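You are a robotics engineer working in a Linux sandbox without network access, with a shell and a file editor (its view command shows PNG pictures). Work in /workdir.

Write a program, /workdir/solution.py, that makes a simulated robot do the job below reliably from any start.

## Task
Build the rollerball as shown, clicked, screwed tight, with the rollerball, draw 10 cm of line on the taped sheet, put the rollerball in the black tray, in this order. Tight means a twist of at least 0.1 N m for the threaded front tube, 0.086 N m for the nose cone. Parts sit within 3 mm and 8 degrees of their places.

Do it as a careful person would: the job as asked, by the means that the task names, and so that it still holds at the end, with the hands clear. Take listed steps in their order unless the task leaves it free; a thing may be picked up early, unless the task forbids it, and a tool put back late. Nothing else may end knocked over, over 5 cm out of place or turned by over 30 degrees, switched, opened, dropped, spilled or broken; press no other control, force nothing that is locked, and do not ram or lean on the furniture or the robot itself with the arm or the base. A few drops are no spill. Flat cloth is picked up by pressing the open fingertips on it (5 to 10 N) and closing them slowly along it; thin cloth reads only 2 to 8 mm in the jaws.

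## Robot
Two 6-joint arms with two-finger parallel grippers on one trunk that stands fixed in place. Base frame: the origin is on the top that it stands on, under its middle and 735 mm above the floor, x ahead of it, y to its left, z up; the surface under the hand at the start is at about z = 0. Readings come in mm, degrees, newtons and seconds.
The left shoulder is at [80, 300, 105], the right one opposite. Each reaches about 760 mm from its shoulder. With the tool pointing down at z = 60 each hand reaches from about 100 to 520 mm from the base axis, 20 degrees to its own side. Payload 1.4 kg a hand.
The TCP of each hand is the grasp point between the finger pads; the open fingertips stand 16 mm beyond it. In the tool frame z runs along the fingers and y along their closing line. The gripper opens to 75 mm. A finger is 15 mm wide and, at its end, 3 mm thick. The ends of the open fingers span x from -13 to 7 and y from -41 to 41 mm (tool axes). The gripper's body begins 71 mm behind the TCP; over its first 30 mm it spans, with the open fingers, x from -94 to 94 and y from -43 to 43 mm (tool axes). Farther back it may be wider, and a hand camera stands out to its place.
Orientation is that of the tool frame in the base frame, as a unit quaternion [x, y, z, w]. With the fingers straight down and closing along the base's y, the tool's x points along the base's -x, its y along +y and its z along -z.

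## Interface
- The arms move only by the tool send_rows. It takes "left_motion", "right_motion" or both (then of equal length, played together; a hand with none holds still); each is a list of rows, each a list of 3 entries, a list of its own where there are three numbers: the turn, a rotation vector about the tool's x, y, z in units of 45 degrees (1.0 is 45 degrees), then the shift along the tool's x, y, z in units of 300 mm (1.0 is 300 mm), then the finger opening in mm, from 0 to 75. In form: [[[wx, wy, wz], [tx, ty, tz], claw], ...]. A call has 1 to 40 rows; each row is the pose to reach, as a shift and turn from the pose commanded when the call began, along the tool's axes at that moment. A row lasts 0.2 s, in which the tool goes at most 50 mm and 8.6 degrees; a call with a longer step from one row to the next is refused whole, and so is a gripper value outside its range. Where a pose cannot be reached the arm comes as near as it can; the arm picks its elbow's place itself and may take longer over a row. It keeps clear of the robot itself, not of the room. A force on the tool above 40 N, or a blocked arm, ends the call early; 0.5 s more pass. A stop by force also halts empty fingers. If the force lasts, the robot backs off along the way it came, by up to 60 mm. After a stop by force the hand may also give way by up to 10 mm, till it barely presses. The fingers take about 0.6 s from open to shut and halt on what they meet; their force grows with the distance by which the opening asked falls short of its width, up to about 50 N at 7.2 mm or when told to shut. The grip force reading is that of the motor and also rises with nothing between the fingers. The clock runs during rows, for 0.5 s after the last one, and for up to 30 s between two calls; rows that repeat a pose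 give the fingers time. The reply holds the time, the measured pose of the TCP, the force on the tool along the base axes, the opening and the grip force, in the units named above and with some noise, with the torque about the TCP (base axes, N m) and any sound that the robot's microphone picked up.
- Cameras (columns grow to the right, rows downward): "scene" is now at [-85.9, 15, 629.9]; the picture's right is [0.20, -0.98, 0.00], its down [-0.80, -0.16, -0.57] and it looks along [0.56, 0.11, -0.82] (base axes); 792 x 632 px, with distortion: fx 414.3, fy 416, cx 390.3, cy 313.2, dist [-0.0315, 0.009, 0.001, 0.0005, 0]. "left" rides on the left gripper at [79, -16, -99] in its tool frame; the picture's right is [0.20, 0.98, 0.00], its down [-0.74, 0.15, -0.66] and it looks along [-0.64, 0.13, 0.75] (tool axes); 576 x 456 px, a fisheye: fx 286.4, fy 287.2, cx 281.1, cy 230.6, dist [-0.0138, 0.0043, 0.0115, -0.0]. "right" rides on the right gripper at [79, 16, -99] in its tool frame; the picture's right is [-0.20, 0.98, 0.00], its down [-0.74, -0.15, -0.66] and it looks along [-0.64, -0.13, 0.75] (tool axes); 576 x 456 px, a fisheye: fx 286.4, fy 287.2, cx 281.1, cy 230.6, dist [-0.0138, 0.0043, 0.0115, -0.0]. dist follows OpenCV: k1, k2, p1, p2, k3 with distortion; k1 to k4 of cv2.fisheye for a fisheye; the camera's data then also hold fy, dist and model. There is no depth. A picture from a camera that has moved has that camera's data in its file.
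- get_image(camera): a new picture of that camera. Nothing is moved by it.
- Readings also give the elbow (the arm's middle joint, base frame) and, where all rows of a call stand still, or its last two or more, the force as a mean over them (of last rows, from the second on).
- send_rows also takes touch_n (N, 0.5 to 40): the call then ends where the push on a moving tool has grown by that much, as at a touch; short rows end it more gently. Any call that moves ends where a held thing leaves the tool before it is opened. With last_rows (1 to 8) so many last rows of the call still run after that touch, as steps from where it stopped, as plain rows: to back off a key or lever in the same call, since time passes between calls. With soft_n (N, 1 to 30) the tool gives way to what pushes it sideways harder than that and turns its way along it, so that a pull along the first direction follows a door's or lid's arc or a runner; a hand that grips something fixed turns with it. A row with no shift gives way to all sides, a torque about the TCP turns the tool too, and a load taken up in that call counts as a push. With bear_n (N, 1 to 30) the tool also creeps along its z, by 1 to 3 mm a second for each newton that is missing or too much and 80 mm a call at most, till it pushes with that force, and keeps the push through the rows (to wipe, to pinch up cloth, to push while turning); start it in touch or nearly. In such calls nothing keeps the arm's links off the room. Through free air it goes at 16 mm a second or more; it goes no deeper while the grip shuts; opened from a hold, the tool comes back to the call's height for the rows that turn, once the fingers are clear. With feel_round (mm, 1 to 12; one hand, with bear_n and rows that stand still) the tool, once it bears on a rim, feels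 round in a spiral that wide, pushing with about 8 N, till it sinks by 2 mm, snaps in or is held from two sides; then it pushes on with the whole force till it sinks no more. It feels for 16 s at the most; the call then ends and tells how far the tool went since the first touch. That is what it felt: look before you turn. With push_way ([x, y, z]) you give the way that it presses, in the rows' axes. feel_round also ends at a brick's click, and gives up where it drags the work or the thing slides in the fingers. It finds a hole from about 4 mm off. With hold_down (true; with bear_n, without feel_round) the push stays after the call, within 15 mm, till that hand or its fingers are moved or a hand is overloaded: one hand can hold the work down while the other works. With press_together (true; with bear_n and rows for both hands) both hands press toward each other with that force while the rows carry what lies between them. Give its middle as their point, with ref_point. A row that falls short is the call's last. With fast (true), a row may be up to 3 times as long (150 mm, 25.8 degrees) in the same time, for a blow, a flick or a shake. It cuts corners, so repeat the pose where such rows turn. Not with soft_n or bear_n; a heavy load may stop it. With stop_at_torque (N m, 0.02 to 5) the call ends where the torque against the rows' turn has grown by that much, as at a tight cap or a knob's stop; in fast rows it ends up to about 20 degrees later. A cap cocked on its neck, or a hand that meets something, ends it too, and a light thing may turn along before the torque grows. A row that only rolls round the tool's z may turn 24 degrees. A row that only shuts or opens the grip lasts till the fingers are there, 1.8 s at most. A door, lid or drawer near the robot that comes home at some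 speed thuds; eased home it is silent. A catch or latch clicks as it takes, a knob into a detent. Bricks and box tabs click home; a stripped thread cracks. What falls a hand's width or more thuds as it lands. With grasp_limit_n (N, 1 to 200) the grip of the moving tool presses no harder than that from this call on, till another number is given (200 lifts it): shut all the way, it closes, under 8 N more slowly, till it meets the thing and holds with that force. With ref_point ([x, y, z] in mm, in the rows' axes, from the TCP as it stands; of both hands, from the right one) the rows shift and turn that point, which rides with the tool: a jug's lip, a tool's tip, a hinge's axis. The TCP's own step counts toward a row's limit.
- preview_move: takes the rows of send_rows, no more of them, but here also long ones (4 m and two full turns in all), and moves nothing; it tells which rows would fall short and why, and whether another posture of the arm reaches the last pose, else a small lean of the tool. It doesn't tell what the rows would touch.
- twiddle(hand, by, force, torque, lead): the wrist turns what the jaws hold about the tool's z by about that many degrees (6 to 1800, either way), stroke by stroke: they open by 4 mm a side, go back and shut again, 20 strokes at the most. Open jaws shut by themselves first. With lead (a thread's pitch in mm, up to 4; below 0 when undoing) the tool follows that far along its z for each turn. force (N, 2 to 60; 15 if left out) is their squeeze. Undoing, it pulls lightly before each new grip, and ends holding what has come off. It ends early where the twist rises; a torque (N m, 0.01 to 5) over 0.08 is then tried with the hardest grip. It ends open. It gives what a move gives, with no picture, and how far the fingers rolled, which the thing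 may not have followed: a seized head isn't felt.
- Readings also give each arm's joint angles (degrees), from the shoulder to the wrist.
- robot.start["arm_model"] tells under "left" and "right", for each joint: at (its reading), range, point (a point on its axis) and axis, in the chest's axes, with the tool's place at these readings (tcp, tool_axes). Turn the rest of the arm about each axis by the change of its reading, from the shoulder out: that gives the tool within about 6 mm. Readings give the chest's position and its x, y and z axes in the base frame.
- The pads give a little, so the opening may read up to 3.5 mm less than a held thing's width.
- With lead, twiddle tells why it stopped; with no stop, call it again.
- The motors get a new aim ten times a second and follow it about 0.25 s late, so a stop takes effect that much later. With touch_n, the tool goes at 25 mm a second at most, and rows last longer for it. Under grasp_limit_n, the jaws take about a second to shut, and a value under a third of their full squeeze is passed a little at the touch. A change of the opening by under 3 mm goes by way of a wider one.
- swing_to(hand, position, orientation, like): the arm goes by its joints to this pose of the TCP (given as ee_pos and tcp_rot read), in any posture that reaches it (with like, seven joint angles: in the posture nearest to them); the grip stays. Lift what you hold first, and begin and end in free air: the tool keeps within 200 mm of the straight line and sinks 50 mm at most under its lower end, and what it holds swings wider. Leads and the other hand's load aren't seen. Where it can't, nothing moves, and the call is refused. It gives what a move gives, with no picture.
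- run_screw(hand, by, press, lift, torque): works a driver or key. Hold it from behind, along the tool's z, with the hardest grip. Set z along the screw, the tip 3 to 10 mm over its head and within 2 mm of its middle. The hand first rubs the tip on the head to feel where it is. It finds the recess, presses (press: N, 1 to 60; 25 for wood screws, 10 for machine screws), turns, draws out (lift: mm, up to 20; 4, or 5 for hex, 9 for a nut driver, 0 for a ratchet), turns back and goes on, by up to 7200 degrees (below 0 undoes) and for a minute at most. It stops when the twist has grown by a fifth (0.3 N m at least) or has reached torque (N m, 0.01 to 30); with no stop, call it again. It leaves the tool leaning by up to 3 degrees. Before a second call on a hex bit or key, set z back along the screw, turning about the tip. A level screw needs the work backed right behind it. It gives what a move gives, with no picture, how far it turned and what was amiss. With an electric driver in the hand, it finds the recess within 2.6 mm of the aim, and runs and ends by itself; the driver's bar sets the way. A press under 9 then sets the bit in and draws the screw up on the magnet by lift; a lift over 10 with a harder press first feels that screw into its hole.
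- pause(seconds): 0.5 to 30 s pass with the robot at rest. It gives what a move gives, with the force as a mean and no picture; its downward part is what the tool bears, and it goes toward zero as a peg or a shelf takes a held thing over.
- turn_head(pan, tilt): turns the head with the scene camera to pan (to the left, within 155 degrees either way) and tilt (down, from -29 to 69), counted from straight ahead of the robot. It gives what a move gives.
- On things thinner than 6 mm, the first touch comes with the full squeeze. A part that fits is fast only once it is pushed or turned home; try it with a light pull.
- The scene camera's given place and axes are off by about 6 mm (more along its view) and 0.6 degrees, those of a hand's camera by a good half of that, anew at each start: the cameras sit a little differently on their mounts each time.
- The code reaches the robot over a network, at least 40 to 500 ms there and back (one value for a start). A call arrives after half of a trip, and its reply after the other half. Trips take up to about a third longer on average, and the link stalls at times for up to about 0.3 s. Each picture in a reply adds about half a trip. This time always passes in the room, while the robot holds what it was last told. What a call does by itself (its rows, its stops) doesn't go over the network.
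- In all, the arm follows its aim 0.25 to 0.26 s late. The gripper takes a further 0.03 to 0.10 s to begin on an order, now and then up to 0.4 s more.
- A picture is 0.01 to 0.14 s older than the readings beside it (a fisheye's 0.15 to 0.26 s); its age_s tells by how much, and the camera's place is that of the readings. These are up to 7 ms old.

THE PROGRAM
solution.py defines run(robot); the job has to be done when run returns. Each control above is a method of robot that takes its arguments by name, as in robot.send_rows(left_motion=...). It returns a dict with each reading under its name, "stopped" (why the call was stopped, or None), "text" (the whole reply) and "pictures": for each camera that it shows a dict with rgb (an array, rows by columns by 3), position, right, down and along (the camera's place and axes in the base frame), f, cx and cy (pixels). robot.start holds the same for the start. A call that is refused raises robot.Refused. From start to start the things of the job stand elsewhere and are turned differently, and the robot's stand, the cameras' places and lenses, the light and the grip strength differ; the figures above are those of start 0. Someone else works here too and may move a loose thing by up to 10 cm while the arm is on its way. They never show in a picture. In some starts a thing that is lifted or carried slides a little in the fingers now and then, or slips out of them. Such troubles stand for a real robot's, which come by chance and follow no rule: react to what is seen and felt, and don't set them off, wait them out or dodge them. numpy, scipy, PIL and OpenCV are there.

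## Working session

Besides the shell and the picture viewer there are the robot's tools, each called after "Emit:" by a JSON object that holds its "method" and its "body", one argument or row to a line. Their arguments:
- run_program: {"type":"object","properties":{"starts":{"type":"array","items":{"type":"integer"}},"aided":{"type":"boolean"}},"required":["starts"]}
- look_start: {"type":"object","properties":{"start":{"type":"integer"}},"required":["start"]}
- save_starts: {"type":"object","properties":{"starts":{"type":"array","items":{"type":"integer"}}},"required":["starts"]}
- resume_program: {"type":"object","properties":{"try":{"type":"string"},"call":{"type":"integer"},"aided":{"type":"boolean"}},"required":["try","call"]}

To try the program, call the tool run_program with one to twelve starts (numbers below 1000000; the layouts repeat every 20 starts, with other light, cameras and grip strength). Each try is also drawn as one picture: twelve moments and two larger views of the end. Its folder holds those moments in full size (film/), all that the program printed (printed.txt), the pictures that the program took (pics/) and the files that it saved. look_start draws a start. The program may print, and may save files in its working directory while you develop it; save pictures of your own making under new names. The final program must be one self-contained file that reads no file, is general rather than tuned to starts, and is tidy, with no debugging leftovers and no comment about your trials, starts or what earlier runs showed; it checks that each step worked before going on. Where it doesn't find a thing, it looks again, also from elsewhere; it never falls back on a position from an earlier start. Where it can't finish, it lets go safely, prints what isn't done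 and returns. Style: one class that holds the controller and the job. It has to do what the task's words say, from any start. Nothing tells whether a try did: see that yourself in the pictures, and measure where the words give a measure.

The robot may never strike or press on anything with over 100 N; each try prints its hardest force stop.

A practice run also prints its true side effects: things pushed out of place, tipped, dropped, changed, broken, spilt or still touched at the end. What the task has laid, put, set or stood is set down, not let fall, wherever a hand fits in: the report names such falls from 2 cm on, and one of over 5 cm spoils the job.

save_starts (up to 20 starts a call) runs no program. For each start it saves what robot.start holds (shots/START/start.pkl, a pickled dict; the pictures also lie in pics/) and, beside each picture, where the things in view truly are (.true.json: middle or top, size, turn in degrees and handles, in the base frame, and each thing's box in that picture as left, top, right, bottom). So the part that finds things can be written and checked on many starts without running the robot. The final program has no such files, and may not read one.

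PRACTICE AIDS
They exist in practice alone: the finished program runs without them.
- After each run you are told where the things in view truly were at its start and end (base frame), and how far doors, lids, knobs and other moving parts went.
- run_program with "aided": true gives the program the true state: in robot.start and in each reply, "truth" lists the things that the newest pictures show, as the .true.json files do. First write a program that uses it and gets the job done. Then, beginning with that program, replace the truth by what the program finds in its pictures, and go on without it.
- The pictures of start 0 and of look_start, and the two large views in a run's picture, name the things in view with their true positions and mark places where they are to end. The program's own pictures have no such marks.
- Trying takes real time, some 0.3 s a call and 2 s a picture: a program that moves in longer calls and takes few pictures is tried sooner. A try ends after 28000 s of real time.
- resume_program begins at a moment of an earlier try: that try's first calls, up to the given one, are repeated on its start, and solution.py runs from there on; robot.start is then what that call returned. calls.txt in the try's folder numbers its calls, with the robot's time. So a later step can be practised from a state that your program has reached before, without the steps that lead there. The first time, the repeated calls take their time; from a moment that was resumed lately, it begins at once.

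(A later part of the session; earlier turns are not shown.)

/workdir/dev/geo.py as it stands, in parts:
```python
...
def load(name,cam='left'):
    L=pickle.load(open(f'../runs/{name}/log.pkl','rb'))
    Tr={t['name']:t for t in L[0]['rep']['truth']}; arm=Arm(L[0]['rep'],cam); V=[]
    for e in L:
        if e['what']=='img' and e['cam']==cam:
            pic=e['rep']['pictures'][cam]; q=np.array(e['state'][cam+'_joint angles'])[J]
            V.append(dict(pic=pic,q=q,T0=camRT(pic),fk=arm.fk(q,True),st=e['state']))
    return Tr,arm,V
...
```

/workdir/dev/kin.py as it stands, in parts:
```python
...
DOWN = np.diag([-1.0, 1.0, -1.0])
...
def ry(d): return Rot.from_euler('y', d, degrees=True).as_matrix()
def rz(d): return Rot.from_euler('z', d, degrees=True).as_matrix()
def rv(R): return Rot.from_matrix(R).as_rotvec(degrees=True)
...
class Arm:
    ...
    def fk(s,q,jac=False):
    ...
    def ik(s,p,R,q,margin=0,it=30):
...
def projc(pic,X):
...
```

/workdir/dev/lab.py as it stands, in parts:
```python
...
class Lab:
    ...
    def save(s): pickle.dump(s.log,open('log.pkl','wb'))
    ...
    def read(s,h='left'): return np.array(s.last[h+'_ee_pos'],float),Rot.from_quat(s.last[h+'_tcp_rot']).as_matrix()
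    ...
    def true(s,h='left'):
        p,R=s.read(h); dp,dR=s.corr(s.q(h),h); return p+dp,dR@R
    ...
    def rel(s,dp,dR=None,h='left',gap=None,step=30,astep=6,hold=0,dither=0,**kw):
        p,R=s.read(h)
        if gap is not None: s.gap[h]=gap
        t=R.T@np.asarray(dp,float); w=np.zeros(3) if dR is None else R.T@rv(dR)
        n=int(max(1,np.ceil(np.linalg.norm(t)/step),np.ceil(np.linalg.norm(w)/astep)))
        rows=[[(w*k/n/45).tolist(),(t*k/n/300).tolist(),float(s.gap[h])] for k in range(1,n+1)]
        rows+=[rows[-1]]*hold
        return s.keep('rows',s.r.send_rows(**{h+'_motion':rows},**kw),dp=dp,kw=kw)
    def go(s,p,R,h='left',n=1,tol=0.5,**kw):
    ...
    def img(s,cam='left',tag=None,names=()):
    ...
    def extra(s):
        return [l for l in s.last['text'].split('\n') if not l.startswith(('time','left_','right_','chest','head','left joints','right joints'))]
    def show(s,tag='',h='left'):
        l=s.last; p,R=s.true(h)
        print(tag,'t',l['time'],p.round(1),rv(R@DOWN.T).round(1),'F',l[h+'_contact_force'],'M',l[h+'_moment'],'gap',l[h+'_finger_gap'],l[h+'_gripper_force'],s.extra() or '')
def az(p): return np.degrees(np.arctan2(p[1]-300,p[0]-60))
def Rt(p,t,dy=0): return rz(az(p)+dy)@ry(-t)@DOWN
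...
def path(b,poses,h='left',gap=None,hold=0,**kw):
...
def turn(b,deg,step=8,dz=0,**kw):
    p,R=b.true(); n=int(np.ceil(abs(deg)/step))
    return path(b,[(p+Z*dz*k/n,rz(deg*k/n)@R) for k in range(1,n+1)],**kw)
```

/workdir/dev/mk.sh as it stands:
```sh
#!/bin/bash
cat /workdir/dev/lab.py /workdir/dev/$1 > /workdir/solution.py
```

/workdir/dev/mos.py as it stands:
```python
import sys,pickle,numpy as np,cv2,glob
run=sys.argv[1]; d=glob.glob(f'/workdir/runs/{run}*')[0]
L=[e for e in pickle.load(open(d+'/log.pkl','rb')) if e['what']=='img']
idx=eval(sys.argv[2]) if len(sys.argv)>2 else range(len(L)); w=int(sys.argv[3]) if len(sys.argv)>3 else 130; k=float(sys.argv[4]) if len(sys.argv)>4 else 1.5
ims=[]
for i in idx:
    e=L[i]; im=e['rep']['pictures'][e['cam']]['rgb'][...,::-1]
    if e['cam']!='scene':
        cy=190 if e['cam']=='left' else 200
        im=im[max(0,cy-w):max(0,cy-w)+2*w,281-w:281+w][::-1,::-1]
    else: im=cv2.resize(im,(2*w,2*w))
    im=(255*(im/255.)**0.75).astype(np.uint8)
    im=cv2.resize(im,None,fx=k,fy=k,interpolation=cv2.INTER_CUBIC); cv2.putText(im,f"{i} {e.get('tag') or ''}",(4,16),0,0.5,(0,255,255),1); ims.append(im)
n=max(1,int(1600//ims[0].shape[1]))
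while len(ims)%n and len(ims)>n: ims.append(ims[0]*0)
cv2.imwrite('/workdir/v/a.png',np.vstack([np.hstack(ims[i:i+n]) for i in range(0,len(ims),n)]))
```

```bash
cd /workdir; cat runs/015_start17/printed.txt | sed 's/threaded front //; s/tilt//' | paste -sd' ' | sed 's/ \(back\|grip\|turn\|t\) t /\n\1 /g' | cut -c1-330 | head -12
```

```text
back t 298.8 [269.7 160.2 108. ] [ 0.  -0.1 46.4] F [-1.3, 0.2, -1.8] M [0.0, 0.0, -0.02] gap 34.0 0.0 
grip 301.0 [269.6 160.  107.9] [-0.2  0.  46.3] F [0.8, -0.9, 0.1] M [0.02, -0.03, 0.0] gap 19.7 22.7 
turn 307.0 [270.4 159.6 107.9] [   0.4    0.2 -123.3] F [1.2, -1.2, 4.3] M [-0.07, -0.03, 0.06] gap 19.7 24.3     T tube [270.0, 159.0, 115.0]  1 yaw -12.0 [89.0, 140.0]    T rollerball [270.0, 160.0, 54.0]  1 yaw -93.0 [8.0, 99.0]
back 314.4 [270.  160.2 107.7] [ 0.   0.1 45.9] F [1.4, -2.4, 1.0] M [0.01, 0.0, 0.0] gap 33.8 0.1 
grip 316.5 [270.  160.  108.2] [ 0.1  0.1 45.8] F [0.1, 0.4, 0.3] M [-0.01, -0.03, -0.05] gap 20.0 22.6 
turn 322.1 [270.  159.6 108.3] [  0.3  -0.4 -88.5] F [-1.7, 1.6, -0.1] M [-0.01, -0.04, -0.05] gap 20.0 22.8 ['stopped in row 19 (left hand): the torque grew by the amount asked; the commanded pose is now the measured one']    T tube [270.0, 160.0, 114.0]  0 yaw -146.0 [89.0, 140.0]    T rollerball [270.0, 160.0, 54.0]  0 yaw -9
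grip 323.6 [270.2 159.4 108.3] [  0.1  -0.3 -88.5] F [1.6, -0.5, 0.7] M [0.01, 0.0, 0.01] gap 19.7 57.7 
t 325.0 [269.6 159.1 107.9] [  0.3  -0.4 -90.6] F [1.5, 0.0, 3.4] M [-0.07, 0.01, 0.09] gap 19.7 57.7     T tube [270.0, 160.0, 114.0]  0 yaw -148.0 [89.0, 140.0]    T rollerball [270.0, 160.0, 53.0]  0 yaw -94.0 [8.0, 99.0]
t 326.8 [269.7 159.  108.1] [  0.2  -0.3 -93.2] F [2.2, -1.1, 0.9] M [-0.02, -0.08, 0.17] gap 19.7 57.7     T tube [270.0, 160.0, 114.0]  0 yaw -150.0 [89.0, 140.0]    T rollerball [270.0, 160.0, 54.0]  0 yaw -95.0 [8.0, 99.0]
t 328.5 [269.9 159.3 107.9] [  0.   -0.4 -96.1] F [-0.2, -0.4, 2.0] M [-0.07, -0.05, 0.13] gap 19.7 57.7     T tube [270.0, 160.0, 114.0]  0 yaw -153.0 [89.0, 140.0]    T rollerball [270.0, 160.0, 53.0]  0 yaw -95.0 [8.0, 99.0]
t 330.2 [269.8 159.3 107.9] [  0.1  -0.4 -99. ] F [0.5, -0.6, 2.9] M [-0.07, -0.07, 0.16] gap 19.7 58.1     T tube [270.0, 160.0, 114.0]  0 yaw -156.0 [89.0, 140.0]    T rollerball [270.0, 160.0, 53.0]  0 yaw -95.0 [8.0, 99.0]
t 332.0 [269.6 159.6 108.1] [   0.1   -0.5 -101.9] F [1.2, -1.8, 1.5] M [0.06, -0.02, 0.18] gap 19.7 58.0     T tube [270.0, 160.0, 114.0]  0 yaw -159.0 [89.0, 140.0]    T rollerball [270.0, 160.0, 54.0]  0 yaw -96.0 [8.0, 99.0]
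```

```bash
cd /workdir/dev; cat > x10.py <<'EOF'
def run(robot):
    b=Lab(robot,17); b.gap['left']=0
    def yaws():
        b.img(); return [b.T[k]['yaw'] for k in ('threaded front tube','rollerball')]
    for k in range(8):
        r=turn(b,-4,hold=2) if k!=1 else (b.rel([0,0,0],gap=34,hold=1),b.go(B+Z*108,Rt(B,0,20),n=2,astep=8),b.rel([0,0,0],gap=0,hold=1))
        print(rv(b.true()[1]@DOWN.T)[2].round(),b.last['left_moment'][2],yaws(),b.extra())
    for k in range(6):
        r=turn(b,-8,hold=2)
        print(rv(b.true()[1]@DOWN.T)[2].round(),b.last['left_moment'][2],yaws(),b.extra())
    b.save()
EOF
./mk.sh x10.py; tail -2 ../runs/015_start17/calls.txt
```

```text
167 347.7 s send_rows
168 347.9 s get_image
```

Emit:
{"method": "resume_program", "body": {
  "try": "runs/015_start17",
  "call": 167,
  "aided": true
}}

```text
start 17: the program ran to its end; ended at 379 s after 31 calls; force stops 0; side effects: gp front is still touched; picture: runs/016_start17/film.png
truly, at the start (base frame, mm): brass balance weight middle [296.0, 263.0, 36.0], turned -88.0 degrees; red band middle [292.0, 395.0, 29.0], turned -88.0 degrees; black grip sleeve middle [347.0, 309.0, 39.0], turned -88.0 degrees; white ring middle [294.0, 351.0, 29.0], turned -88.0 degrees; ink refill middle [344.0, 397.0, 68.0], turned -88.0 degrees; threaded front tube middle [346.0, 353.0, 52.0], turned -88.0 degrees; nose cone middle [295.0, 307.0, 39.0], turned -88.0 degrees; rollerball middle [270.0, 160.0, 54.0], turned -90.0 degrees; taped sheet middle [290.0, 25.0, 0.0], its own corners [[202.0, 87.0, 0.0], [202.0, -37.0, 0.0], [378.0, -37.0, 0.0], [378.0, 87.0, 0.0]], 100% lying open; tray top [425.0, 72.0, 4.0], turned -83.0 degrees; square water flask middle [420.0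, -330.0, 31.0], turned -90.0 degrees; flask cap middle [420.0, -260.0, 8.0], turned -90.0 degrees; pen parts board middle [320.0, 330.0, 18.0], turned -88.0 degrees; mixing dish middle [420.0, -410.0, 9.0], turned -90.0 degrees; paint caddy middle [275.0, -340.0, 14.0], turned -90.0 degrees; medium blue brush middle [323.0, -152.0, 18.0], turned -90.0 degrees
truly, at the end (base frame, mm): red band middle [270.0, 160.0, 86.0], turned -160.0 degrees; black grip sleeve middle [347.0, 309.0, 39.0], turned -88.0 degrees; white ring middle [293.0, 352.0, 29.0], turned -88.0 degrees; ink refill middle [270.0, 160.0, 101.0], turned -149.0 degrees; threaded front tube middle [270.0, 160.0, 114.0], turned 145.0 degrees; nose cone middle [295.0, 308.0, 39.0], turned -88.0 degrees; rollerball middle [270.0, 160.0, 54.0], turned -99.0 degrees; taped sheet middle [290.0, 25.0, 0.0], its own corners [[202.0, 87.0, 0.0], [202.0, -37.0, 0.0], [378.0, -37.0, 0.0], [378.0, 87.0, 0.0]], 100% lying open; tray top [425.0, 72.0, 4.0], turned -83.0 degrees; thick black brush middle [323.0, -80.0, 19.0], turned -90.0 degrees; thin red brush middle [323.0, -116.0, 17.0], turned -90.0 degrees; brush rest middle [303.0, -115.0, 9.0], turned -90.0 degrees; pen parts board middle [320.0, 330.0, 18.0], turned -88.0 degrees; medium blue brush middle [323.0, -152.0, 18.0], turned -90.0 degrees; black tray middle [425.0, 72.0, 8.0], turned -83.0 degrees; paint caddy middle [275.0, -340.0, 14.0], turned -90.0 degrees
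-132.0 0.46 [173.0, -99.0] []
-14.0 0.0 [-177.0, -88.0] []
-17.0 0.04 [179.0, -92.0] []
-20.0 0.13 [176.0, -95.0] []
-23.0 0.29 [174.0, -97.0] []
-27.0 0.43 [170.0, -98.0] []
-31.0 0.48 [167.0, -99.0] []
-34.0 0.47 [164.0, -99.0] []
-42.0 0.57 [157.0, -100.0] []
-50.0 0.7 [150.0, -100.0] []
-58.0 0.67 [146.0, -101.0] []
-66.0 0.54 [146.0, -100.0] []
-75.0 0.36 [147.0, -98.0] []
-82.0 0.52 [145.0, -99.0] []
```

```bash
cd /workdir/dev; cat > k1.py <<'EOF'
from kin import *
import json,glob
def truth(s):
    T={}
    for f in glob.glob(f'../shots/{s}/pics/*.true.json'):
        d=json.load(open(f)); d=d if isinstance(d,list) else d.get('things',d)
        for t in d: T[t['name']]=t
    return T
if __name__=='__main__':
    st=pickle.load(open('../shots/0/start.pkl','rb')); A=Arm(st)
    for s in range(20):
        T=truth(s); t=T.get('tray') or T.get('black tray'); c=np.array((t.get('top') or t['centre'])[:2]); out=[]
        for flip in (0,180):
            for tilt in (0,15):
                yaw=t['yaw']+flip; R=ry(-tilt)@rz(yaw)@DOWN
                a=np.degrees(np.arctan2(c[1]-300,c[0]-60))
                q,e=A.ik(np.r_[c,22],R,[-a,40,60,70,90,(yaw-a+180)%360-180],it=100); out.append((round(e),int(q[5])))
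        lf=T.get('leaflet',{})
        print(s,T['rollerball']['centre'][:2],c,t['yaw'],round(np.hypot(c[0]-60,c[1]-300)),out,lf.get('centre'),lf.get('size'),lf.get('yaw'))
    B=np.array([270,160,100.]); a=np.degrees(np.arctan2(-140,210))
    for t in (60,75,90):
        for dy in (-90,-60,-30,0,30,60,90):
            o=[]
            for roll in (0,180):
                R=rz(a+dy)@ry(-t)@DOWN@rz(roll); best=None
                for q0 in ([30,0,110,0,90,0],[0,0,110,0,30,90],[60,0,110,0,150,-90],[0,0,110,0,30,-90],[60,0,110,0,150,90]):
                    q,e=A.ik(B,R,q0,it=100)
                    if best is None or e<best[1]-0.01: best=(q,e)
                o.append((best[0].round().astype(int).tolist(),round(best[1])))
            print(t,dy,o)
EOF
python3 k1.py
```

```text
0 [270.0, 160.0] [421.  91.] -92.0 417 [(0, -56), (0, -54), (0, 112), (0, 114)] [585.0, 228.0, 133.0] [420.0, 193.0, 265.0] -91.0
1 [270.0, 160.0] [430.  85.] -82.0 428 [(0, -47), (0, -45), (14, 118), (20, 118)] None None None
2 [270.0, 160.0] [435. 188.] -79.0 391 [(0, -56), (0, -55), (0, 111), (0, 112)] None None None
3 [270.0, 160.0] [453. 102.] -89.0 440 [(0, -57), (0, -55), (0, 112), (0, 114)] None None None
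4 [270.0, 210.0] [441. 240.] -104.0 386 [(0, -88), (0, -87), (0, 78), (0, 78)] None None None
5 [270.0, 160.0] [381. 246.] 94.0 326 [(0, 95), (0, 96), (0, -69), (0, -67)] None None None
6 [270.0, 110.0] [470. -32.] -92.0 528 [(31, -49), (0, -47), (14, 118), (19, 118)] None None None
7 [220.0, 110.0] [413.  -5.] -96.0 467 [(0, -50), (0, -48), (6, 118), (13, 118)] [574.0, 198.0, 133.0] [420.0, 193.0, 265.0] -90.0
8 [220.0, 110.0] [399.  48.] -85.0 422 [(0, -44), (0, -41), (24, 118), (31, 118)] [594.0, -395.0, 133.0] [420.0, 193.0, 265.0] -90.0
9 [270.0, 160.0] [427.  71.] -84.0 433 [(0, -47), (0, -45), (14, 118), (20, 118)] None None None
10 [270.0, 210.0] [479. 116.] -97.0 458 [(0, -68), (0, -66), (0, 101), (0, 102)] None None None
11 [270.0, 160.0] [447. 148.] -90.0 416 [(0, -63), (0, -61), (0, 105), (0, 106)] None None None
12 [220.0, 110.0] [422.   8.] -90.0 465 [(0, -47), (0, -44), (17, 118), (24, 118)] [594.0, -395.0, 133.0] [420.0, 193.0, 265.0] -90.0
13 [220.0, 110.0] [372.  58.] -91.0 395 [(0, -48), (0, -45), (9, 118), (17, 118)] [557.0, 186.0, 133.0] [420.0, 193.0, 265.0] -85.0
14 [270.0, 160.0] [452. 132.] -88.0 426 [(0, -59), (0, -57), (0, 109), (0, 111)] None None None
15 [270.0, 160.0] [441. 127.] -83.0 418 [(0, -53), (0, -51), (0, 116), (0, 117)] None None None
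16 [270.0, 110.0] [450.   8.] -88.0 487 [(45, -47), (0, -45), (18, 118), (24, 118)] None None None
17 [270.0, 160.0] [425.  72.] -83.0 430 [(0, -46), (0, -44), (17, 118), (23, 118)] None None None
18 [270.0, 210.0] [456. 161.] -79.0 420 [(0, -54), (0, -52), (0, 114), (0, 116)] None None None
19 [270.0, 360.0] [458. 268.] -88.0 399 [(0, -77), (0, -76), (0, 90), (0, 90)] [644.0, -145.0, 133.0] [420.0, 193.0, 265.0] -90.0
60 -90 [([8, 14, 108, 88, 38, -118], 34), ([0, 28, 110, 86, 44, 37], 0)]
60 -60 [([5, -10, 130, 58, 30, -88], 0), ([-7, 5, 136, 56, 32, 70], 0)]
60 -30 [([11, -38, 151, 21, 47, -33], 0), ([-4, -34, 166, 15, 37, 118], 32)]
60 0 [([34, -51, 158, 13, 90, 0], 0), ([40, -76, 175, 17, 93, -118], 158)]
60 30 [([56, -38, 151, 21, 134, 33], 0), ([71, -34, 165, 15, 143, -118], 31)]
60 60 [([63, -10, 130, 58, 150, 88], 0), ([74, 5, 136, 56, 148, -70], 0)]
60 90 [([60, 14, 108, 88, 142, 118], 34), ([67, 28, 110, 86, 136, -37], 0)]
75 -90 [([2, 27, 105, 88, 30, -118], 85), ([-1, 40, 107, 88, 37, 21], 37)]
75 -60 [([-2, 0, 130, 71, 16, -112], 0), ([-8, 19, 135, 63, 19, 51], 0)]
75 -30 [([3, -43, 165, -2, 32, -25], 0), ([-7, -16, 175, -34, 25, 118], 78)]
75 0 [([34, -66, 171, -1, 90, 0], 0), ([31, -88, 175, 11, 91, 118], 180)]
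75 30 [([65, -43, 164, -2, 148, 25], 0), ([74, -16, 175, -34, 155, -118], 77)]
75 60 [([70, 1, 130, 71, 164, 112], 0), ([76, 19, 135, 63, 161, -51], 0)]
75 90 [([65, 28, 104, 88, 150, 118], 85), ([68, 40, 107, 88, 143, -21], 37)]
90 -90 [([-2, 44, 100, 88, 24, -118], 149), ([0, 56, 100, 88, 33, 0], 106)]
90 -60 [([-7, 29, 125, 88, 8, -118], 100), ([-7, 45, 128, 88, 10, 0], 30)]
90 -30 [([-4, -27, 175, -64, 23, 0], 45), ([-16, 118, 175, 88, 2, -118], 148)]
90 0 [([34, -88, 175, -6, 90, 0], 85), ([-146, 118, 175, -39, 90, 0], 110)]
90 30 [([71, -27, 175, -65, 158, 0], 45), ([83, 118, 175, 88, 178, 118], 148)]
90 60 [([74, 29, 125, 88, 172, 118], 100), ([74, 45, 128, 88, 170, 0], 30)]
90 90 [([70, 44, 99, 88, 156, 118], 149), ([67, 56, 100, 88, 147, 0], 106)]
```

```bash
cd /workdir/dev; cat >> lab.py <<'EOF'
def bestik(A,p,R,q0):
    out=[]; a=-az(p)
    for s in (q0,[a,0,110,60,90,0],[a-30,0,110,50,30,90],[a+30,0,110,50,150,-90],[a-30,0,110,50,30,-90],[a+30,0,110,50,150,90]):
        q,e=A.ik(p,R,s,it=60,margin=2); out.append((e+0.001*np.abs(q-q0).sum(),q))
    return min(out,key=lambda o:o[0])
def jmove(b,p,R,h='left',gap=None,n2=2,**kw):
    A=b.arm[h]; q0=b.q(h); e,q1=bestik(A,np.array(p,float),R,q0)
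    if e>2: print('unreach',p,e)
    n=2
    while True:
        P_=[A.fk(q0+(q1-q0)*k/n) for k in range(n+1)]
        if all(np.linalg.norm(a[0]-c[0])<35 and np.linalg.norm(rv(a[1].T@c[1]))<7 for a,c in zip(P_,P_[1:])): break
        n+=1
    print('  q',q1.round(),'minz',min(a[0][2] for a in P_).round())
    for i in range(1,n+1,38): path(b,P_[i:i+38],h,gap,**kw)
    b.go(p,R,h,n=n2)
EOF
cat > x11.py <<'EOF'
def run(robot):
    b=Lab(robot,17)
    b.go([300,-150,220], rz(50)@ry(-50)@DOWN, h='right')
    b.go(B+Z*149,Rt(B,0,30),gap=34,n=3,astep=8)
    b.rel([0,0,0],gap=0,hold=1,grasp_limit_n=200)
    for k in range(7):
        r=turn(b,-5,hold=2); b.img(); print(b.last['left_moment'][2],[b.T[k]['yaw'] for k in ('nose cone','threaded front tube','rollerball')],b.extra())
    b.rel([0,0,0],gap=45,hold=1); b.go(B+Z*190,Rt(B,10))
    R=ry(-55)@DOWN
    jmove(b,B+[-55,0,150],R); b.go(B+[-55,0,85],R); b.go(B+[0,0,62]-8*R[:,2],R,n=3); b.show('at'); b.img()
    b.rel([0,0,0],gap=0,hold=2); b.show('grip'); b.rel([0,0,45],step=10); b.show('up'); b.img(names=['roller']); b.rel([0,0,40])
    S=np.array([290,25,0.]); Rl=rz(-140)@ry(35)@DOWN
    jmove(b,S+Z*130,Rl); b.show('lay'); b.img(names=['roller','cone']); b.go(S+Z*35,Rl,n=2); b.rel([0,0,-30],touch_n=4); b.show('down'); b.img(names=['roller','cone']); b.img('scene')
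    b.save()
EOF
./mk.sh x11.py; tail -3 ../runs/014_start17/calls.txt
```

```text
243 776.3 s twiddle
244 776.6 s get_image
245 777.0 s get_image
```

Emit:
{"method": "resume_program", "body": {
  "try": "runs/014_start17",
  "call": 243,
  "aided": true
}}

```text
start 17: the program ran to its end; ended at 826 s after 41 calls; force stops 0; side effects: gp barrel is still touched; gp band is still touched; gp front is still touched; gp sheet is still touched; picture: runs/017_start17/film.png
truly, at the start (base frame, mm): brass balance weight middle [296.0, 263.0, 36.0], turned -88.0 degrees; red band middle [292.0, 395.0, 29.0], turned -88.0 degrees; black grip sleeve middle [347.0, 309.0, 39.0], turned -88.0 degrees; white ring middle [294.0, 351.0, 29.0], turned -88.0 degrees; ink refill middle [344.0, 397.0, 68.0], turned -88.0 degrees; threaded front tube middle [346.0, 353.0, 52.0], turned -88.0 degrees; nose cone middle [295.0, 307.0, 39.0], turned -88.0 degrees; rollerball middle [270.0, 160.0, 54.0], turned -90.0 degrees; taped sheet middle [290.0, 25.0, 0.0], its own corners [[202.0, 87.0, 0.0], [202.0, -37.0, 0.0], [378.0, -37.0, 0.0], [378.0, 87.0, 0.0]], 100% lying open; tray top [425.0, 72.0, 4.0], turned -83.0 degrees; square water flask middle [420.0, -330.0, 31.0], turned -90.0 degrees; flask cap middle [420.0, -260.0, 8.0], turned -90.0 degrees; pen parts board middle [320.0, 330.0, 18.0], turned -88.0 degrees; mixing dish middle [420.0, -410.0, 9.0], turned -90.0 degrees; paint caddy middle [275.0, -340.0, 14.0], turned -90.0 degrees; medium blue brush middle [323.0, -152.0, 18.0], turned -90.0 degrees
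truly, at the end (base frame, mm): red band middle [276.0, 12.0, 11.0], turned 131.0 degrees; black grip sleeve middle [254.0, -7.0, 11.0], turned -49.0 degrees; threaded front tube middle [255.0, -6.0, 11.0], turned 132.0 degrees; rollerball middle [301.0, 33.0, 12.0], turned 130.0 degrees; taped sheet middle [290.0, 25.0, 0.0], its own corners [[202.0, 88.0, 0.0], [202.0, -38.0, 0.0], [378.0, -37.0, 0.0], [378.0, 87.0, 0.0]], 100% lying open; tray top [425.0, 72.0, 4.0], turned -83.0 degrees; thick black brush middle [323.0, -80.0, 19.0], turned -90.0 degrees; brush rest middle [303.0, -115.0, 9.0], turned -90.0 degrees; thin red brush middle [323.0, -116.0, 17.0], turned -90.0 degrees; black tray middle [425.0, 72.0, 8.0], turned -83.0 degrees; medium blue brush middle [323.0, -152.0, 18.0], turned -90.0 degrees; flask cap middle [420.0, -260.0, 8.0], turned -90.0 degrees; paint caddy middle [275.0, -340.0, 14.0], turned -90.0 degrees; square water flask middle [420.0, -330.0, 31.0], turned -90.0 degrees; pen parts board middle [320.0, 330.0, 18.0], turned -88.0 degrees; mixing dish middle [420.0, -410.0, 9.0], turned -90.0 degrees
0.04 [-106.0, -155.0, -94.0] []
0.06 [-111.0, -155.0, -94.0] []
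0.03 [-116.0, -155.0, -94.0] []
0.09 [-121.0, -155.0, -94.0] []
0.08 [-126.0, -155.0, -94.0] []
0.09 [-131.0, -156.0, -94.0] []
0.06 [-135.0, -156.0, -95.0] []
  q [ 73. -35. 133.  60. 141.  61.] minz 150.0
at t 807.9 [263.8 159.7  67.4] [ -0.1 -54.8   0.3] F [-2.0, 1.9, -2.0] M [-0.04, -0.06, 0.07] gap 45.4 0.1 
grip t 809.8 [263.3 159.3  67.5] [ -0.2 -54.8   0.3] F [-0.4, 0.1, 0.1] M [-0.01, -0.01, 0.04] gap 18.9 59.5 
up t 811.5 [262.3 159.5 109.4] [ -0.1 -54.5  -0.1] F [-0.4, 0.4, -2.8] M [-0.02, -0.01, 0.04] gap 18.9 60.1 
   T rollerball [269.0, 159.0, 96.0] tilt 1 yaw -93.0 [51.0, 142.0]
  q [ 70.  29.  80.  85. 123. -66.] minz 130.0
lay t 820.2 [291.4  47.3 145. ] [  42.     3.8 -120. ] F [0.2, 1.9, -0.6] M [0.0, -0.02, 0.0] gap 18.9 59.9 ['left hand out of reach, approached as far as the arm can: row 1 (row 1: the arm would meet the other arm; short by 9.0 mm and 6.0 degrees)']
   T rollerball [302.0, 57.0, 136.0] tilt 88 yaw 142.0 [123.0, 150.0]
   T nose cone [245.0, -15.0, 140.0] tilt 88 yaw 140.0 [127.0, 153.0]
down t 824.8 [288.6  23.5  20.2] [  42.9   16.  -134.5] F [1.5, -0.8, -1.2] M [0.05, -0.05, -0.01] gap 18.9 59.7 ["stopped in row 1 (left hand): the force on the tool changed by as much as was asked; the commanded pose now lies on the row's line, as far along as the tool got"]
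   T rollerball [301.0, 33.0, 12.0] tilt 91 yaw 130.0 [0.0, 23.0]
   T nose cone [231.0, -26.0, 11.0] tilt 91 yaw 131.0 [-2.0, 23.0]
```

```bash
cd /workdir/dev; cat > x12.py <<'EOF'
def run(robot):
    b=Lab(robot,17)
    b.go([380,-330,200], ry(-25)@DOWN, h='right')
    p,R=b.true(); c=p+8*R[:,2]; c[2]=11
    b.rel([0,0,1.5],gap=30,hold=1); b.img(names=['roller'])
    path(b,[(c+Z*2-8*(rz(-140)@ry(t)@DOWN)[:,2],rz(-140)@ry(t)@DOWN) for t in np.arange(30,-31,-5)]); b.show('rot')
    R=rz(-140)@ry(-30)@DOWN; b.go(c-7*R[:,2],R,n=2); b.img(names=['roller'])
    b.rel([0,0,0],gap=0,hold=2); b.show('grip'); b.rel([0,0,100]); b.img(names=['roller','cone'])
    S=np.array([290,25,0.]); Rd=rz(-100)@ry(60)@DOWN@rz(0)
    Rd=rz(50)@ry(60)@DOWN
    for yaw in range(-180,180,30):
        e,q=bestik(b.arm['left'],S+Z*100,rz(yaw)@ry(60)@DOWN,b.q()); print(yaw,round(e),q.round())
    b.save()
EOF
./mk.sh x12.py; tail -3 ../runs/017_start17/calls.txt
```

```text
282 824.8 s send_rows
283 825.0 s get_image
284 825.4 s get_image
```

Emit:
{"method": "resume_program", "body": {
  "try": "runs/017_start17",
  "call": 282,
  "aided": true
}}

```text
start 17: the program ran to its end; ended at 838 s after 10 calls; force stops 0; side effects: gp barrel is still touched; picture: runs/018_start17/film.png
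truly, at the start (base frame, mm): brass balance weight middle [296.0, 263.0, 36.0], turned -88.0 degrees; red band middle [292.0, 395.0, 29.0], turned -88.0 degrees; black grip sleeve middle [347.0, 309.0, 39.0], turned -88.0 degrees; white ring middle [294.0, 351.0, 29.0], turned -88.0 degrees; ink refill middle [344.0, 397.0, 68.0], turned -88.0 degrees; threaded front tube middle [346.0, 353.0, 52.0], turned -88.0 degrees; nose cone middle [295.0, 307.0, 39.0], turned -88.0 degrees; rollerball middle [270.0, 160.0, 54.0], turned -90.0 degrees; taped sheet middle [290.0, 25.0, 0.0], its own corners [[202.0, 87.0, 0.0], [202.0, -37.0, 0.0], [378.0, -37.0, 0.0], [378.0, 87.0, 0.0]], 100% lying open; tray top [425.0, 72.0, 4.0], turned -83.0 degrees; square water flask middle [420.0, -330.0, 31.0], turned -90.0 degrees; flask cap middle [420.0, -260.0, 8.0], turned -90.0 degrees; pen parts board middle [320.0, 330.0, 18.0], turned -88.0 degrees; mixing dish middle [420.0, -410.0, 9.0], turned -90.0 degrees; paint caddy middle [275.0, -340.0, 14.0], turned -90.0 degrees; medium blue brush middle [323.0, -152.0, 18.0], turned -90.0 degrees
truly, at the end (base frame, mm): red band middle [279.0, 11.0, 109.0], turned -50.0 degrees; black grip sleeve middle [257.0, -8.0, 108.0], turned 130.0 degrees; white ring middle [245.0, -18.0, 108.0], turned -50.0 degrees; threaded front tube middle [257.0, -8.0, 108.0], turned -50.0 degrees; nose cone middle [233.0, -27.0, 108.0], turned -50.0 degrees; rollerball middle [304.0, 31.0, 109.0], turned -50.0 degrees; taped sheet middle [290.0, 25.0, 0.0], its own corners [[202.0, 88.0, 0.0], [202.0, -37.0, 0.0], [378.0, -37.0, 0.0], [378.0, 87.0, 0.0]], 100% lying open; tray top [425.0, 72.0, 4.0], turned -83.0 degrees; thick black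 brush middle [323.0, -80.0, 19.0], turned -90.0 degrees; black tray middle [425.0, 72.0, 8.0], turned -83.0 degrees; thin red brush middle [323.0, -116.0, 17.0], turned -90.0 degrees; square water flask middle [420.0, -330.0, 31.0], turned -90.0 degrees; brush rest middle [303.0, -115.0, 9.0], turned -90.0 degrees; flask cap middle [420.0, -260.0, 8.0], turned -90.0 degrees; medium blue brush middle [323.0, -152.0, 18.0], turned -90.0 degrees; paint caddy middle [275.0, -340.0, 14.0], turned -90.0 degrees
   T rollerball [303.0, 34.0, 10.0] tilt 90 yaw -43.0 [-2.0, 23.0]
rot t 832.5 [295.   30.2  18.3] [ -36.7  -13.  -135.9] F [-4.6, 1.8, 0.8] M [0.1, -0.07, 0.02] gap 29.7 0.0 
   T rollerball [302.0, 34.0, 10.0] tilt 90 yaw -42.0 [-2.0, 23.0]
grip t 836.4 [293.5  29.7  17.6] [ -36.9  -12.9 -135.9] F [0.3, 0.8, 3.0] M [0.02, -0.06, -0.01] gap 17.6 60.8 
   T rollerball [304.0, 31.0, 109.0] tilt 90 yaw -50.0 [98.0, 120.0]
   T nose cone [233.0, -27.0, 108.0] tilt 90 yaw -50.0 [96.0, 121.0]
-180 0 [  77.    8.  134.   17.  148. -115.]
-150 0 [ 76.  35.  94.  77. 146. -59.]
-120 210 [ 71.  83.   4.  86. 131. -30.]
-90 230 [ 63.  71.  10.  86. 114. -15.]
-60 240 [53. 71. 10. 86. 96. -3.]
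-30 238 [44. 71. 10. 86. 78.  7.]
0 223 [35. 75.  4. 86. 60. 19.]
30 83 [27. 53. 63. 86. 43. 38.]
60 0 [ 23.  26. 107.  59.  31.  76.]
90 47 [ 25.   0. 145.  -1.  38. 116.]
120 144 [ 38. -11. 165. -32.  71. 116.]
150 117 [  68.   -9.  160.  -25.  122. -116.]
```

```bash
cd /workdir/dev; python3 mos.py 017 "[7,8,9,10]" 200 1; cp ../v/a.png ../v/b.png; python3 mos.py 018 "[0,1,2,2]" 200 1; python3 -c "
import cv2,numpy as np
a=cv2.imread('../v/a.png');b=cv2.imread('../v/b.png');cv2.imwrite('../v/a.png',np.vstack([b,a]))"; tail -2 ../runs/018_start17/calls.txt
```

```text
291 838.0 s send_rows
292 838.3 s get_image
```

View /workdir/v/a.png

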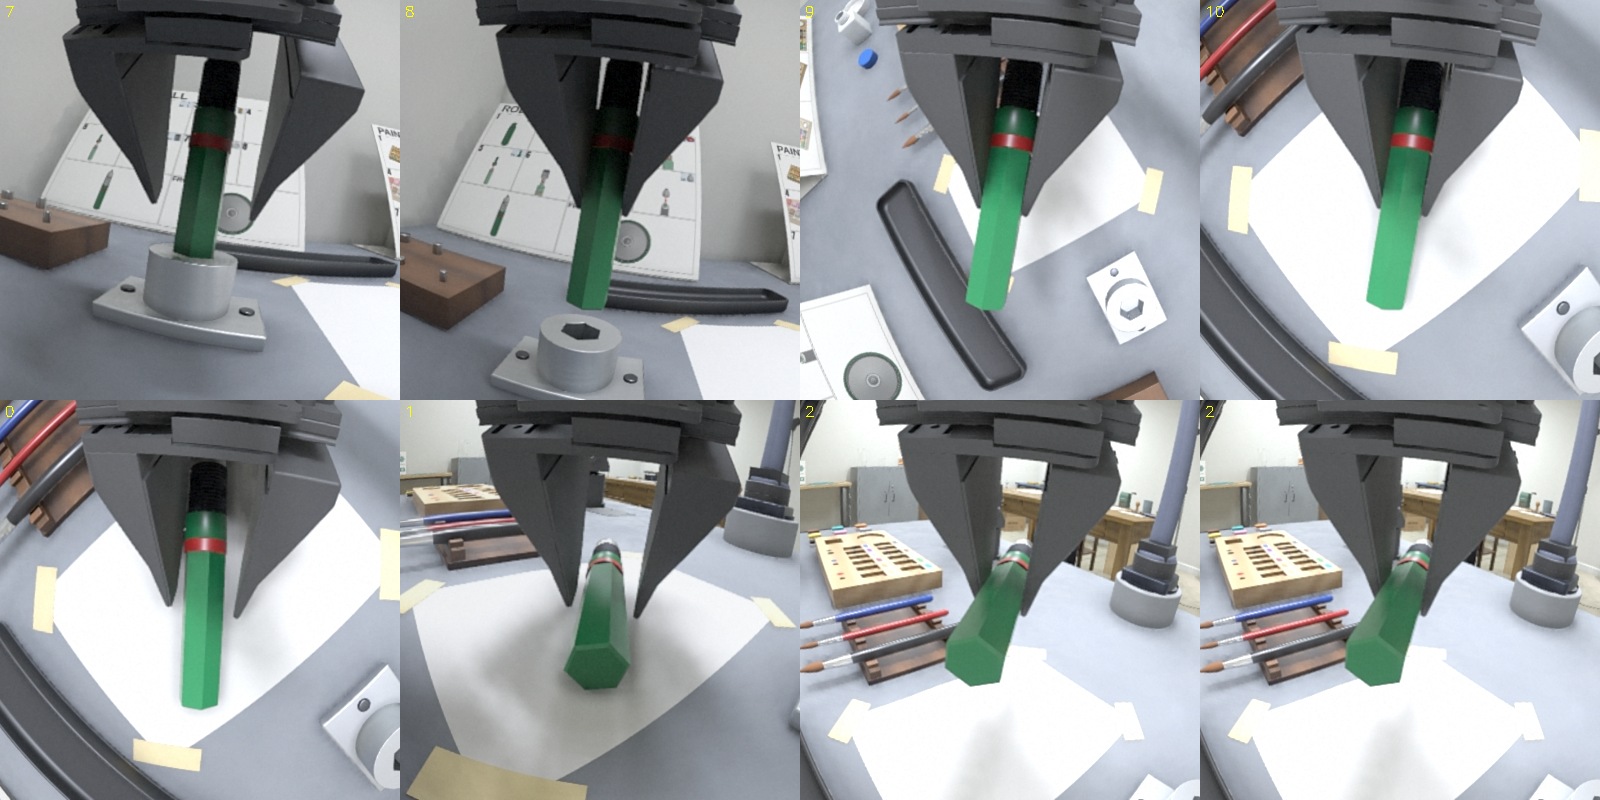

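```bash
cd /workdir/dev; cat > x13.py <<'EOF'
def run(robot):
    b=Lab(robot,17); b.gap['left']=0
    S=np.array([290,25,0.]); Rd=rz(-158)@ry(55)@DOWN
    tip=8*Z+101*np.array([-np.cos(np.radians(30)),0,0.5])
    b.rel([0,0,60])
    p=S+[-65,0,0]-Rd@tip
    jmove(b,p+Z*45,Rd); b.show('pose'); b.img(names=['roller','cone']); b.img('scene')
    b.go(p+Z*12,Rd,n=2)
    b.rel([0,0,-25],touch_n=2,step=3); b.show('touch'); b.img(names=['cone'])
    p,R=b.true()
    path(b,[(p+[x,0,0],R) for x in np.arange(5,131,5)],bear_n=3,push_way=(b.read()[1].T@-Z).tolist()); b.show('drawn'); b.img(names=['cone','sheet'])
    b.rel([0,0,60]); b.img('scene')
    T=b.T0['tray']; R=rz(T['yaw'])@ry(-30)@DOWN; d=rz(T['yaw'])@[1,0,0]
    c=np.r_[T['top'][:2],15]-d*23.5-8*R[:,2]
    jmove(b,c+Z*130,R); b.img(names=['roller','cone']); b.go(c+Z*25,R,n=2); b.img(names=['roller','cone'])
    b.rel([0,0,-35],touch_n=4); b.show('down'); b.rel([0,0,0],gap=30,hold=2); b.rel([0,0,100]); b.img(names=['roller','cone'])
    jmove(b,S+[20,30,130],rz(-50)@DOWN,gap=75); b.img(); b.img('scene')
    b.save()
EOF
./mk.sh x13.py
```

```text
(no output)
```

Emit:
{"method": "resume_program", "body": {
  "try": "runs/018_start17",
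  "call": 291,
  "aided": true
}}

```text
start 17: the program crashed; ended at 873 s after 26 calls; force stops 0; side effects: none; picture: runs/019_start17/film.png
truly, at the start (base frame, mm): brass balance weight middle [296.0, 263.0, 36.0], turned -88.0 degrees; red band middle [292.0, 395.0, 29.0], turned -88.0 degrees; black grip sleeve middle [347.0, 309.0, 39.0], turned -88.0 degrees; white ring middle [294.0, 351.0, 29.0], turned -88.0 degrees; ink refill middle [344.0, 397.0, 68.0], turned -88.0 degrees; threaded front tube middle [346.0, 353.0, 52.0], turned -88.0 degrees; nose cone middle [295.0, 307.0, 39.0], turned -88.0 degrees; rollerball middle [270.0, 160.0, 54.0], turned -90.0 degrees; taped sheet middle [290.0, 25.0, 0.0], its own corners [[202.0, 87.0, 0.0], [202.0, -37.0, 0.0], [378.0, -37.0, 0.0], [378.0, 87.0, 0.0]], 100% lying open; tray top [425.0, 72.0, 4.0], turned -83.0 degrees; square water flask middle [420.0, -330.0, 31.0], turned -90.0 degrees; flask cap middle [420.0, -260.0, 8.0], turned -90.0 degrees; pen parts board middle [320.0, 330.0, 18.0], turned -88.0 degrees; mixing dish middle [420.0, -410.0, 9.0], turned -90.0 degrees; paint caddy middle [275.0, -340.0, 14.0], turned -90.0 degrees; medium blue brush middle [323.0, -152.0, 18.0], turned -90.0 degrees
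truly, at the end (base frame, mm): red band middle [428.0, 75.0, 14.0], turned 7.0 degrees; black grip sleeve middle [431.0, 46.0, 14.0], turned -173.0 degrees; white ring middle [433.0, 31.0, 14.0], turned 7.0 degrees; threaded front tube middle [431.0, 47.0, 14.0], turned 7.0 degrees; nose cone middle [435.0, 16.0, 14.0], turned 7.0 degrees; rollerball middle [424.0, 107.0, 14.0], turned 7.0 degrees; taped sheet middle [290.0, 25.0, 0.0], its own corners [[202.0, 88.0, 0.0], [202.0, -37.0, 0.0], [378.0, -37.0, 0.0], [378.0, 87.0, 0.0]], 100% lying open; tray top [425.0, 71.0, 4.0], turned -83.0 degrees; black tray middle [425.0, 71.0, 8.0], turned -83.0 degrees; square water flask middle [420.0, -330.0, 31.0], turned -90.0 degrees; flask cap middle [420.0, -260.0, 8.0], turned -90.0 degrees; paint caddy middle [275.0, -340.0, 14.0], turned -90.0 degrees; mixing dish middle [420.0, -410.0, 9.0], turned -90.0 degrees; thick black brush middle [323.0, -80.0, 19.0], turned -90.0 degrees; leaflet middle [623.0, 246.0, 133.0], turned -90.0 degrees; medium blue brush middle [323.0, -152.0, 18.0], turned -90.0 degrees
6, 0.03, 0.0] gap 17.3 59.9 
   T rollerball [234.0, 28.0, 153.0] tilt 175 yaw -70.0 [107.0, 200.0]
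   T nose cone [227.0, 27.0, 62.0] tilt 175 yaw -30.0 [48.0, 75.0]
touch t 849.1 [227.2  25.3 111.9] [  73.6   13.7 -141.5] F [-0.3, 2.7, -0.3] M [0.0, 0.0, -0.03] gap 17.3 60.1 ["stopped in row 4 (left hand): the force on the tool changed by as much as was asked; the commanded pose now lies on the row's line, as far along as the tool got"]
   T nose cone [227.0, 26.0, 22.0] tilt 175 yaw -29.0 [9.0, 36.0]
drawn t 855.8 [359.1  27.7 104.3] [  76.2   15.3 -140.9] F [-2.4, -1.4, 3.0] M [0.01, 0.18, 0.02] gap 17.3 59.7 
   T nose cone [361.0, 31.0, 17.0] tilt 177 yaw -30.0 [4.0, 31.0]
   T taped sheet [290.0, 25.0, 0.0] tilt None yaw None None
  q [ 24.  22.  73.  69.  65. -56.] minz 115.0
   T rollerball [422.0, 107.0, 147.0] tilt 90 yaw 7.0 [136.0, 159.0]
   T nose cone [433.0, 16.0, 148.0] tilt 90 yaw 7.0 [136.0, 160.0]
   T rollerball [423.0, 107.0, 42.0] tilt 90 yaw 7.0 [31.0, 53.0]
   T nose cone [434.0, 16.0, 43.0] tilt 90 yaw 7.0 [30.0, 55.0]
down t 869.3 [420.7  98.7  19.1] [-21.7 -24.3 -80.9] F [-4.8, 1.6, 0.4] M [-0.01, -0.02, -0.01] gap 17.3 59.2 ["stopped in row 2 (left hand): the force on the tool changed by as much as was asked; the commanded pose now lies on the row's line, as far along as the tool got"]
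   T rollerball [424.0, 107.0, 14.0] tilt 90 yaw 7.0 [2.0, 26.0]
   T nose cone [435.0, 16.0, 14.0] tilt 90 yaw 7.0 [2.0, 26.0]
  q [45. 28. 69. 84. 90. -5.] minz 118.0
Traceback (most recent call last):
  File "solution.py", line 126, in run
    jmove(b,S+[20,30,130],rz(-50)@DOWN,gap=75); b.img(); b.img('scene')
    ~~~~~^^^^^^^^^^^^^^^^^^^^^^^^^^^^^^^^^^^^^
  File "solution.py", line 108, in jmove
    for i in range(1,n+1,38): path(b,P_[i:i+38],h,gap,**kw)
                              ~~~~^^^^^^^^^^^^^^^^^^^^^^^^^
  File "solution.py", line 90, in path
    return b.keep('rows',b.r.send_rows(**{h+'_motion':rows},**kw))
                         ~~~~~~~~~~~~~^^^^^^^^^^^^^^^^^^^^^^^^^^^
Refused: row 1 steps farther than a row can; nothing moved
```

```bash
cd /workdir/dev; python3 mos.py 019 "[0,1,2,3,5,6,7,8]" 200 1
```

```text
Traceback (most recent call last):
  File "/workdir/dev/mos.py", line 3, in <module>
    L=[e for e in pickle.load(open(d+'/log.pkl','rb')) if e['what']=='img']
                              ~~~~^^^^^^^^^^^^^^^^^^^
FileNotFoundError: [Errno 2] No such file or directory: '/workdir/runs/019_start17/log.pkl'
```

View /workdir/v/a.png

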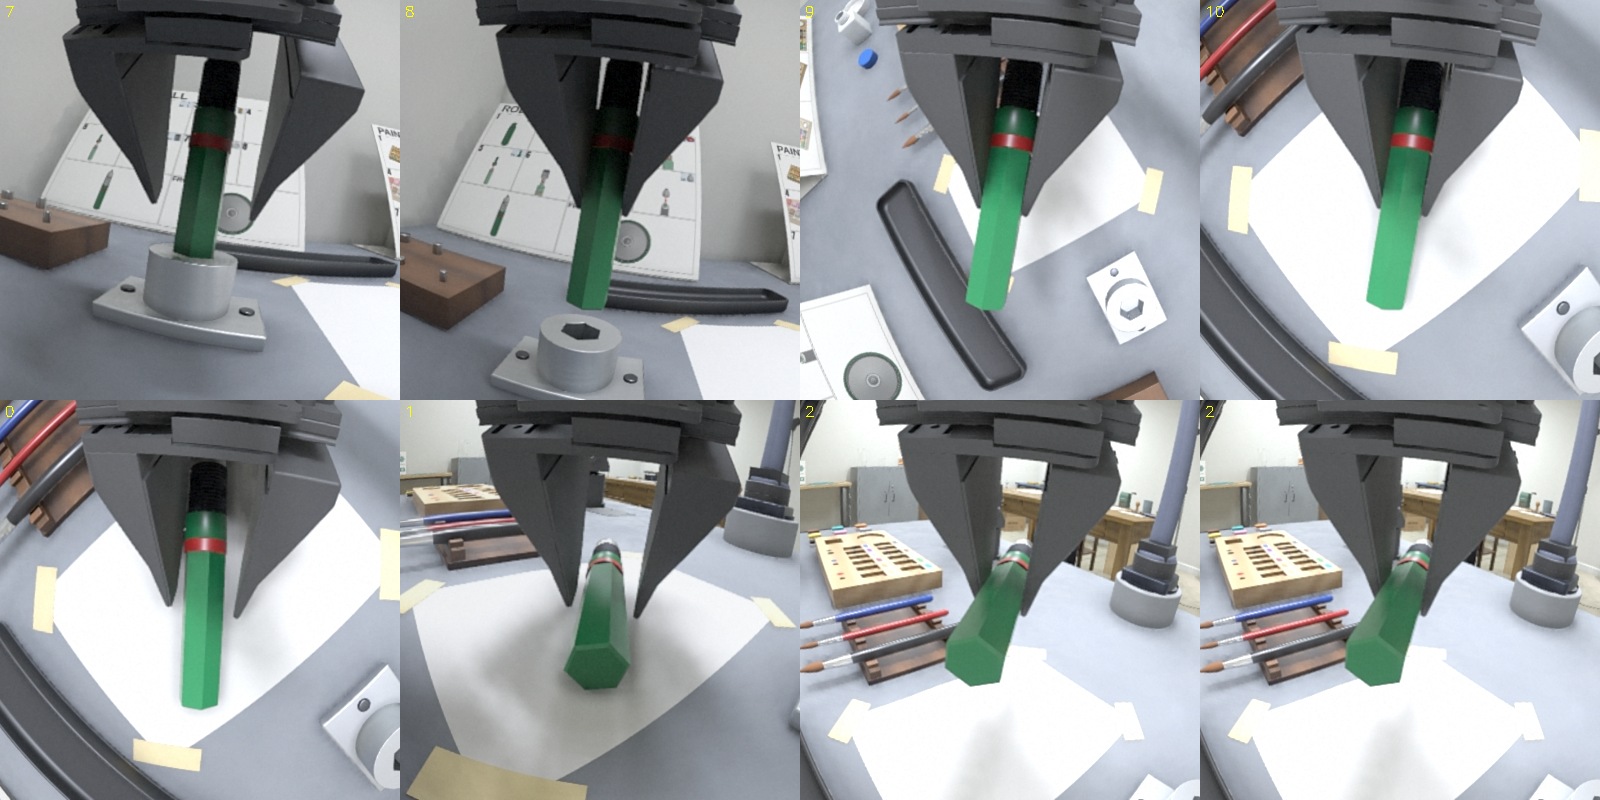

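```bash
cd /workdir; python3 -c "
import cv2
a=cv2.imread('runs/019_start17/film.png'); cv2.imwrite('v/a.png',cv2.resize(a[600:],None,fx=1.25,fy=1.25))"; ls runs/019_start17/pics | tail
```

```text
356_left.json
356_left.png
358_scene.json
358_scene.png
362_left.json
362_left.png
365_left.json
365_left.png
369_left.json
369_left.png
```

View /workdir/v/a.png

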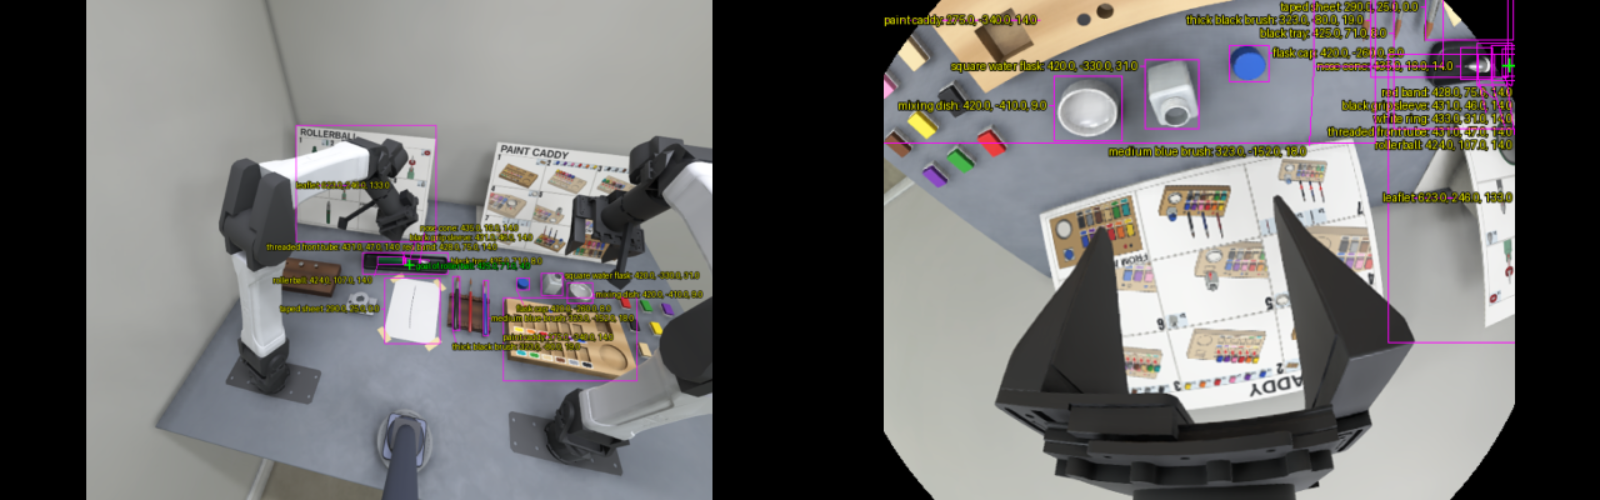

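```bash
cd /workdir/dev; cat > f1.py <<'EOF'
from geo import *
ims=[]
for run in ('005_start17','005_start0'):
    Tr,arm,V=load(run); x,sl=pickle.load(open(run+'.fit','rb')); m=x[sl['mount']]
    v=V[0]; pic=v['pic']; st=v['st']; p=np.array(st['left_ee_pos']); R=Rot.from_quat(st['left_tcp_rot']).as_matrix()
    c=R.T@(v['T0'][0]-p)+m[:3]; Rc=ex(m[3:])@R.T@v['T0'][1]; print(m,c,rv(Rc),st['left_finger_gap'])
    X,Zz=np.meshgrid(np.arange(-70,20,.2),np.arange(-75,25,.2))
    for s in (-1,1):
        P=np.stack([X,0*X+s*37.5,Zz],-1); uv=projc(pic,(P-c)@Rc).astype(np.float32)
        im=cv2.remap(pic['rgb'][...,::-1],uv[...,0],uv[...,1],cv2.INTER_CUBIC); im=(255*(im/255.)**0.6).astype(np.uint8)
        for a in range(0,500,50): im[a+25-0,::3]=(0,255,255); im[::3,min(a,449)]=(0,255,255)
        im[375,:]=(0,0,255); im[:,350]=(0,0,255)
        ims.append(im)
cv2.imwrite('../v/a.png',np.hstack(ims))
EOF
python3 f1.py
```

```text
[-0.83  2.57 -0.24 -0.06  0.01 -0.06] [ 77.45 -14.01 -99.45] [-34.46 -28.03  74.66] 75.1
[ 6.11 -0.64 -3.89 -0.06  0.03 -0.02] [  84.82  -16.08 -103.95] [-34.39 -27.92  74.76] 75.0
```

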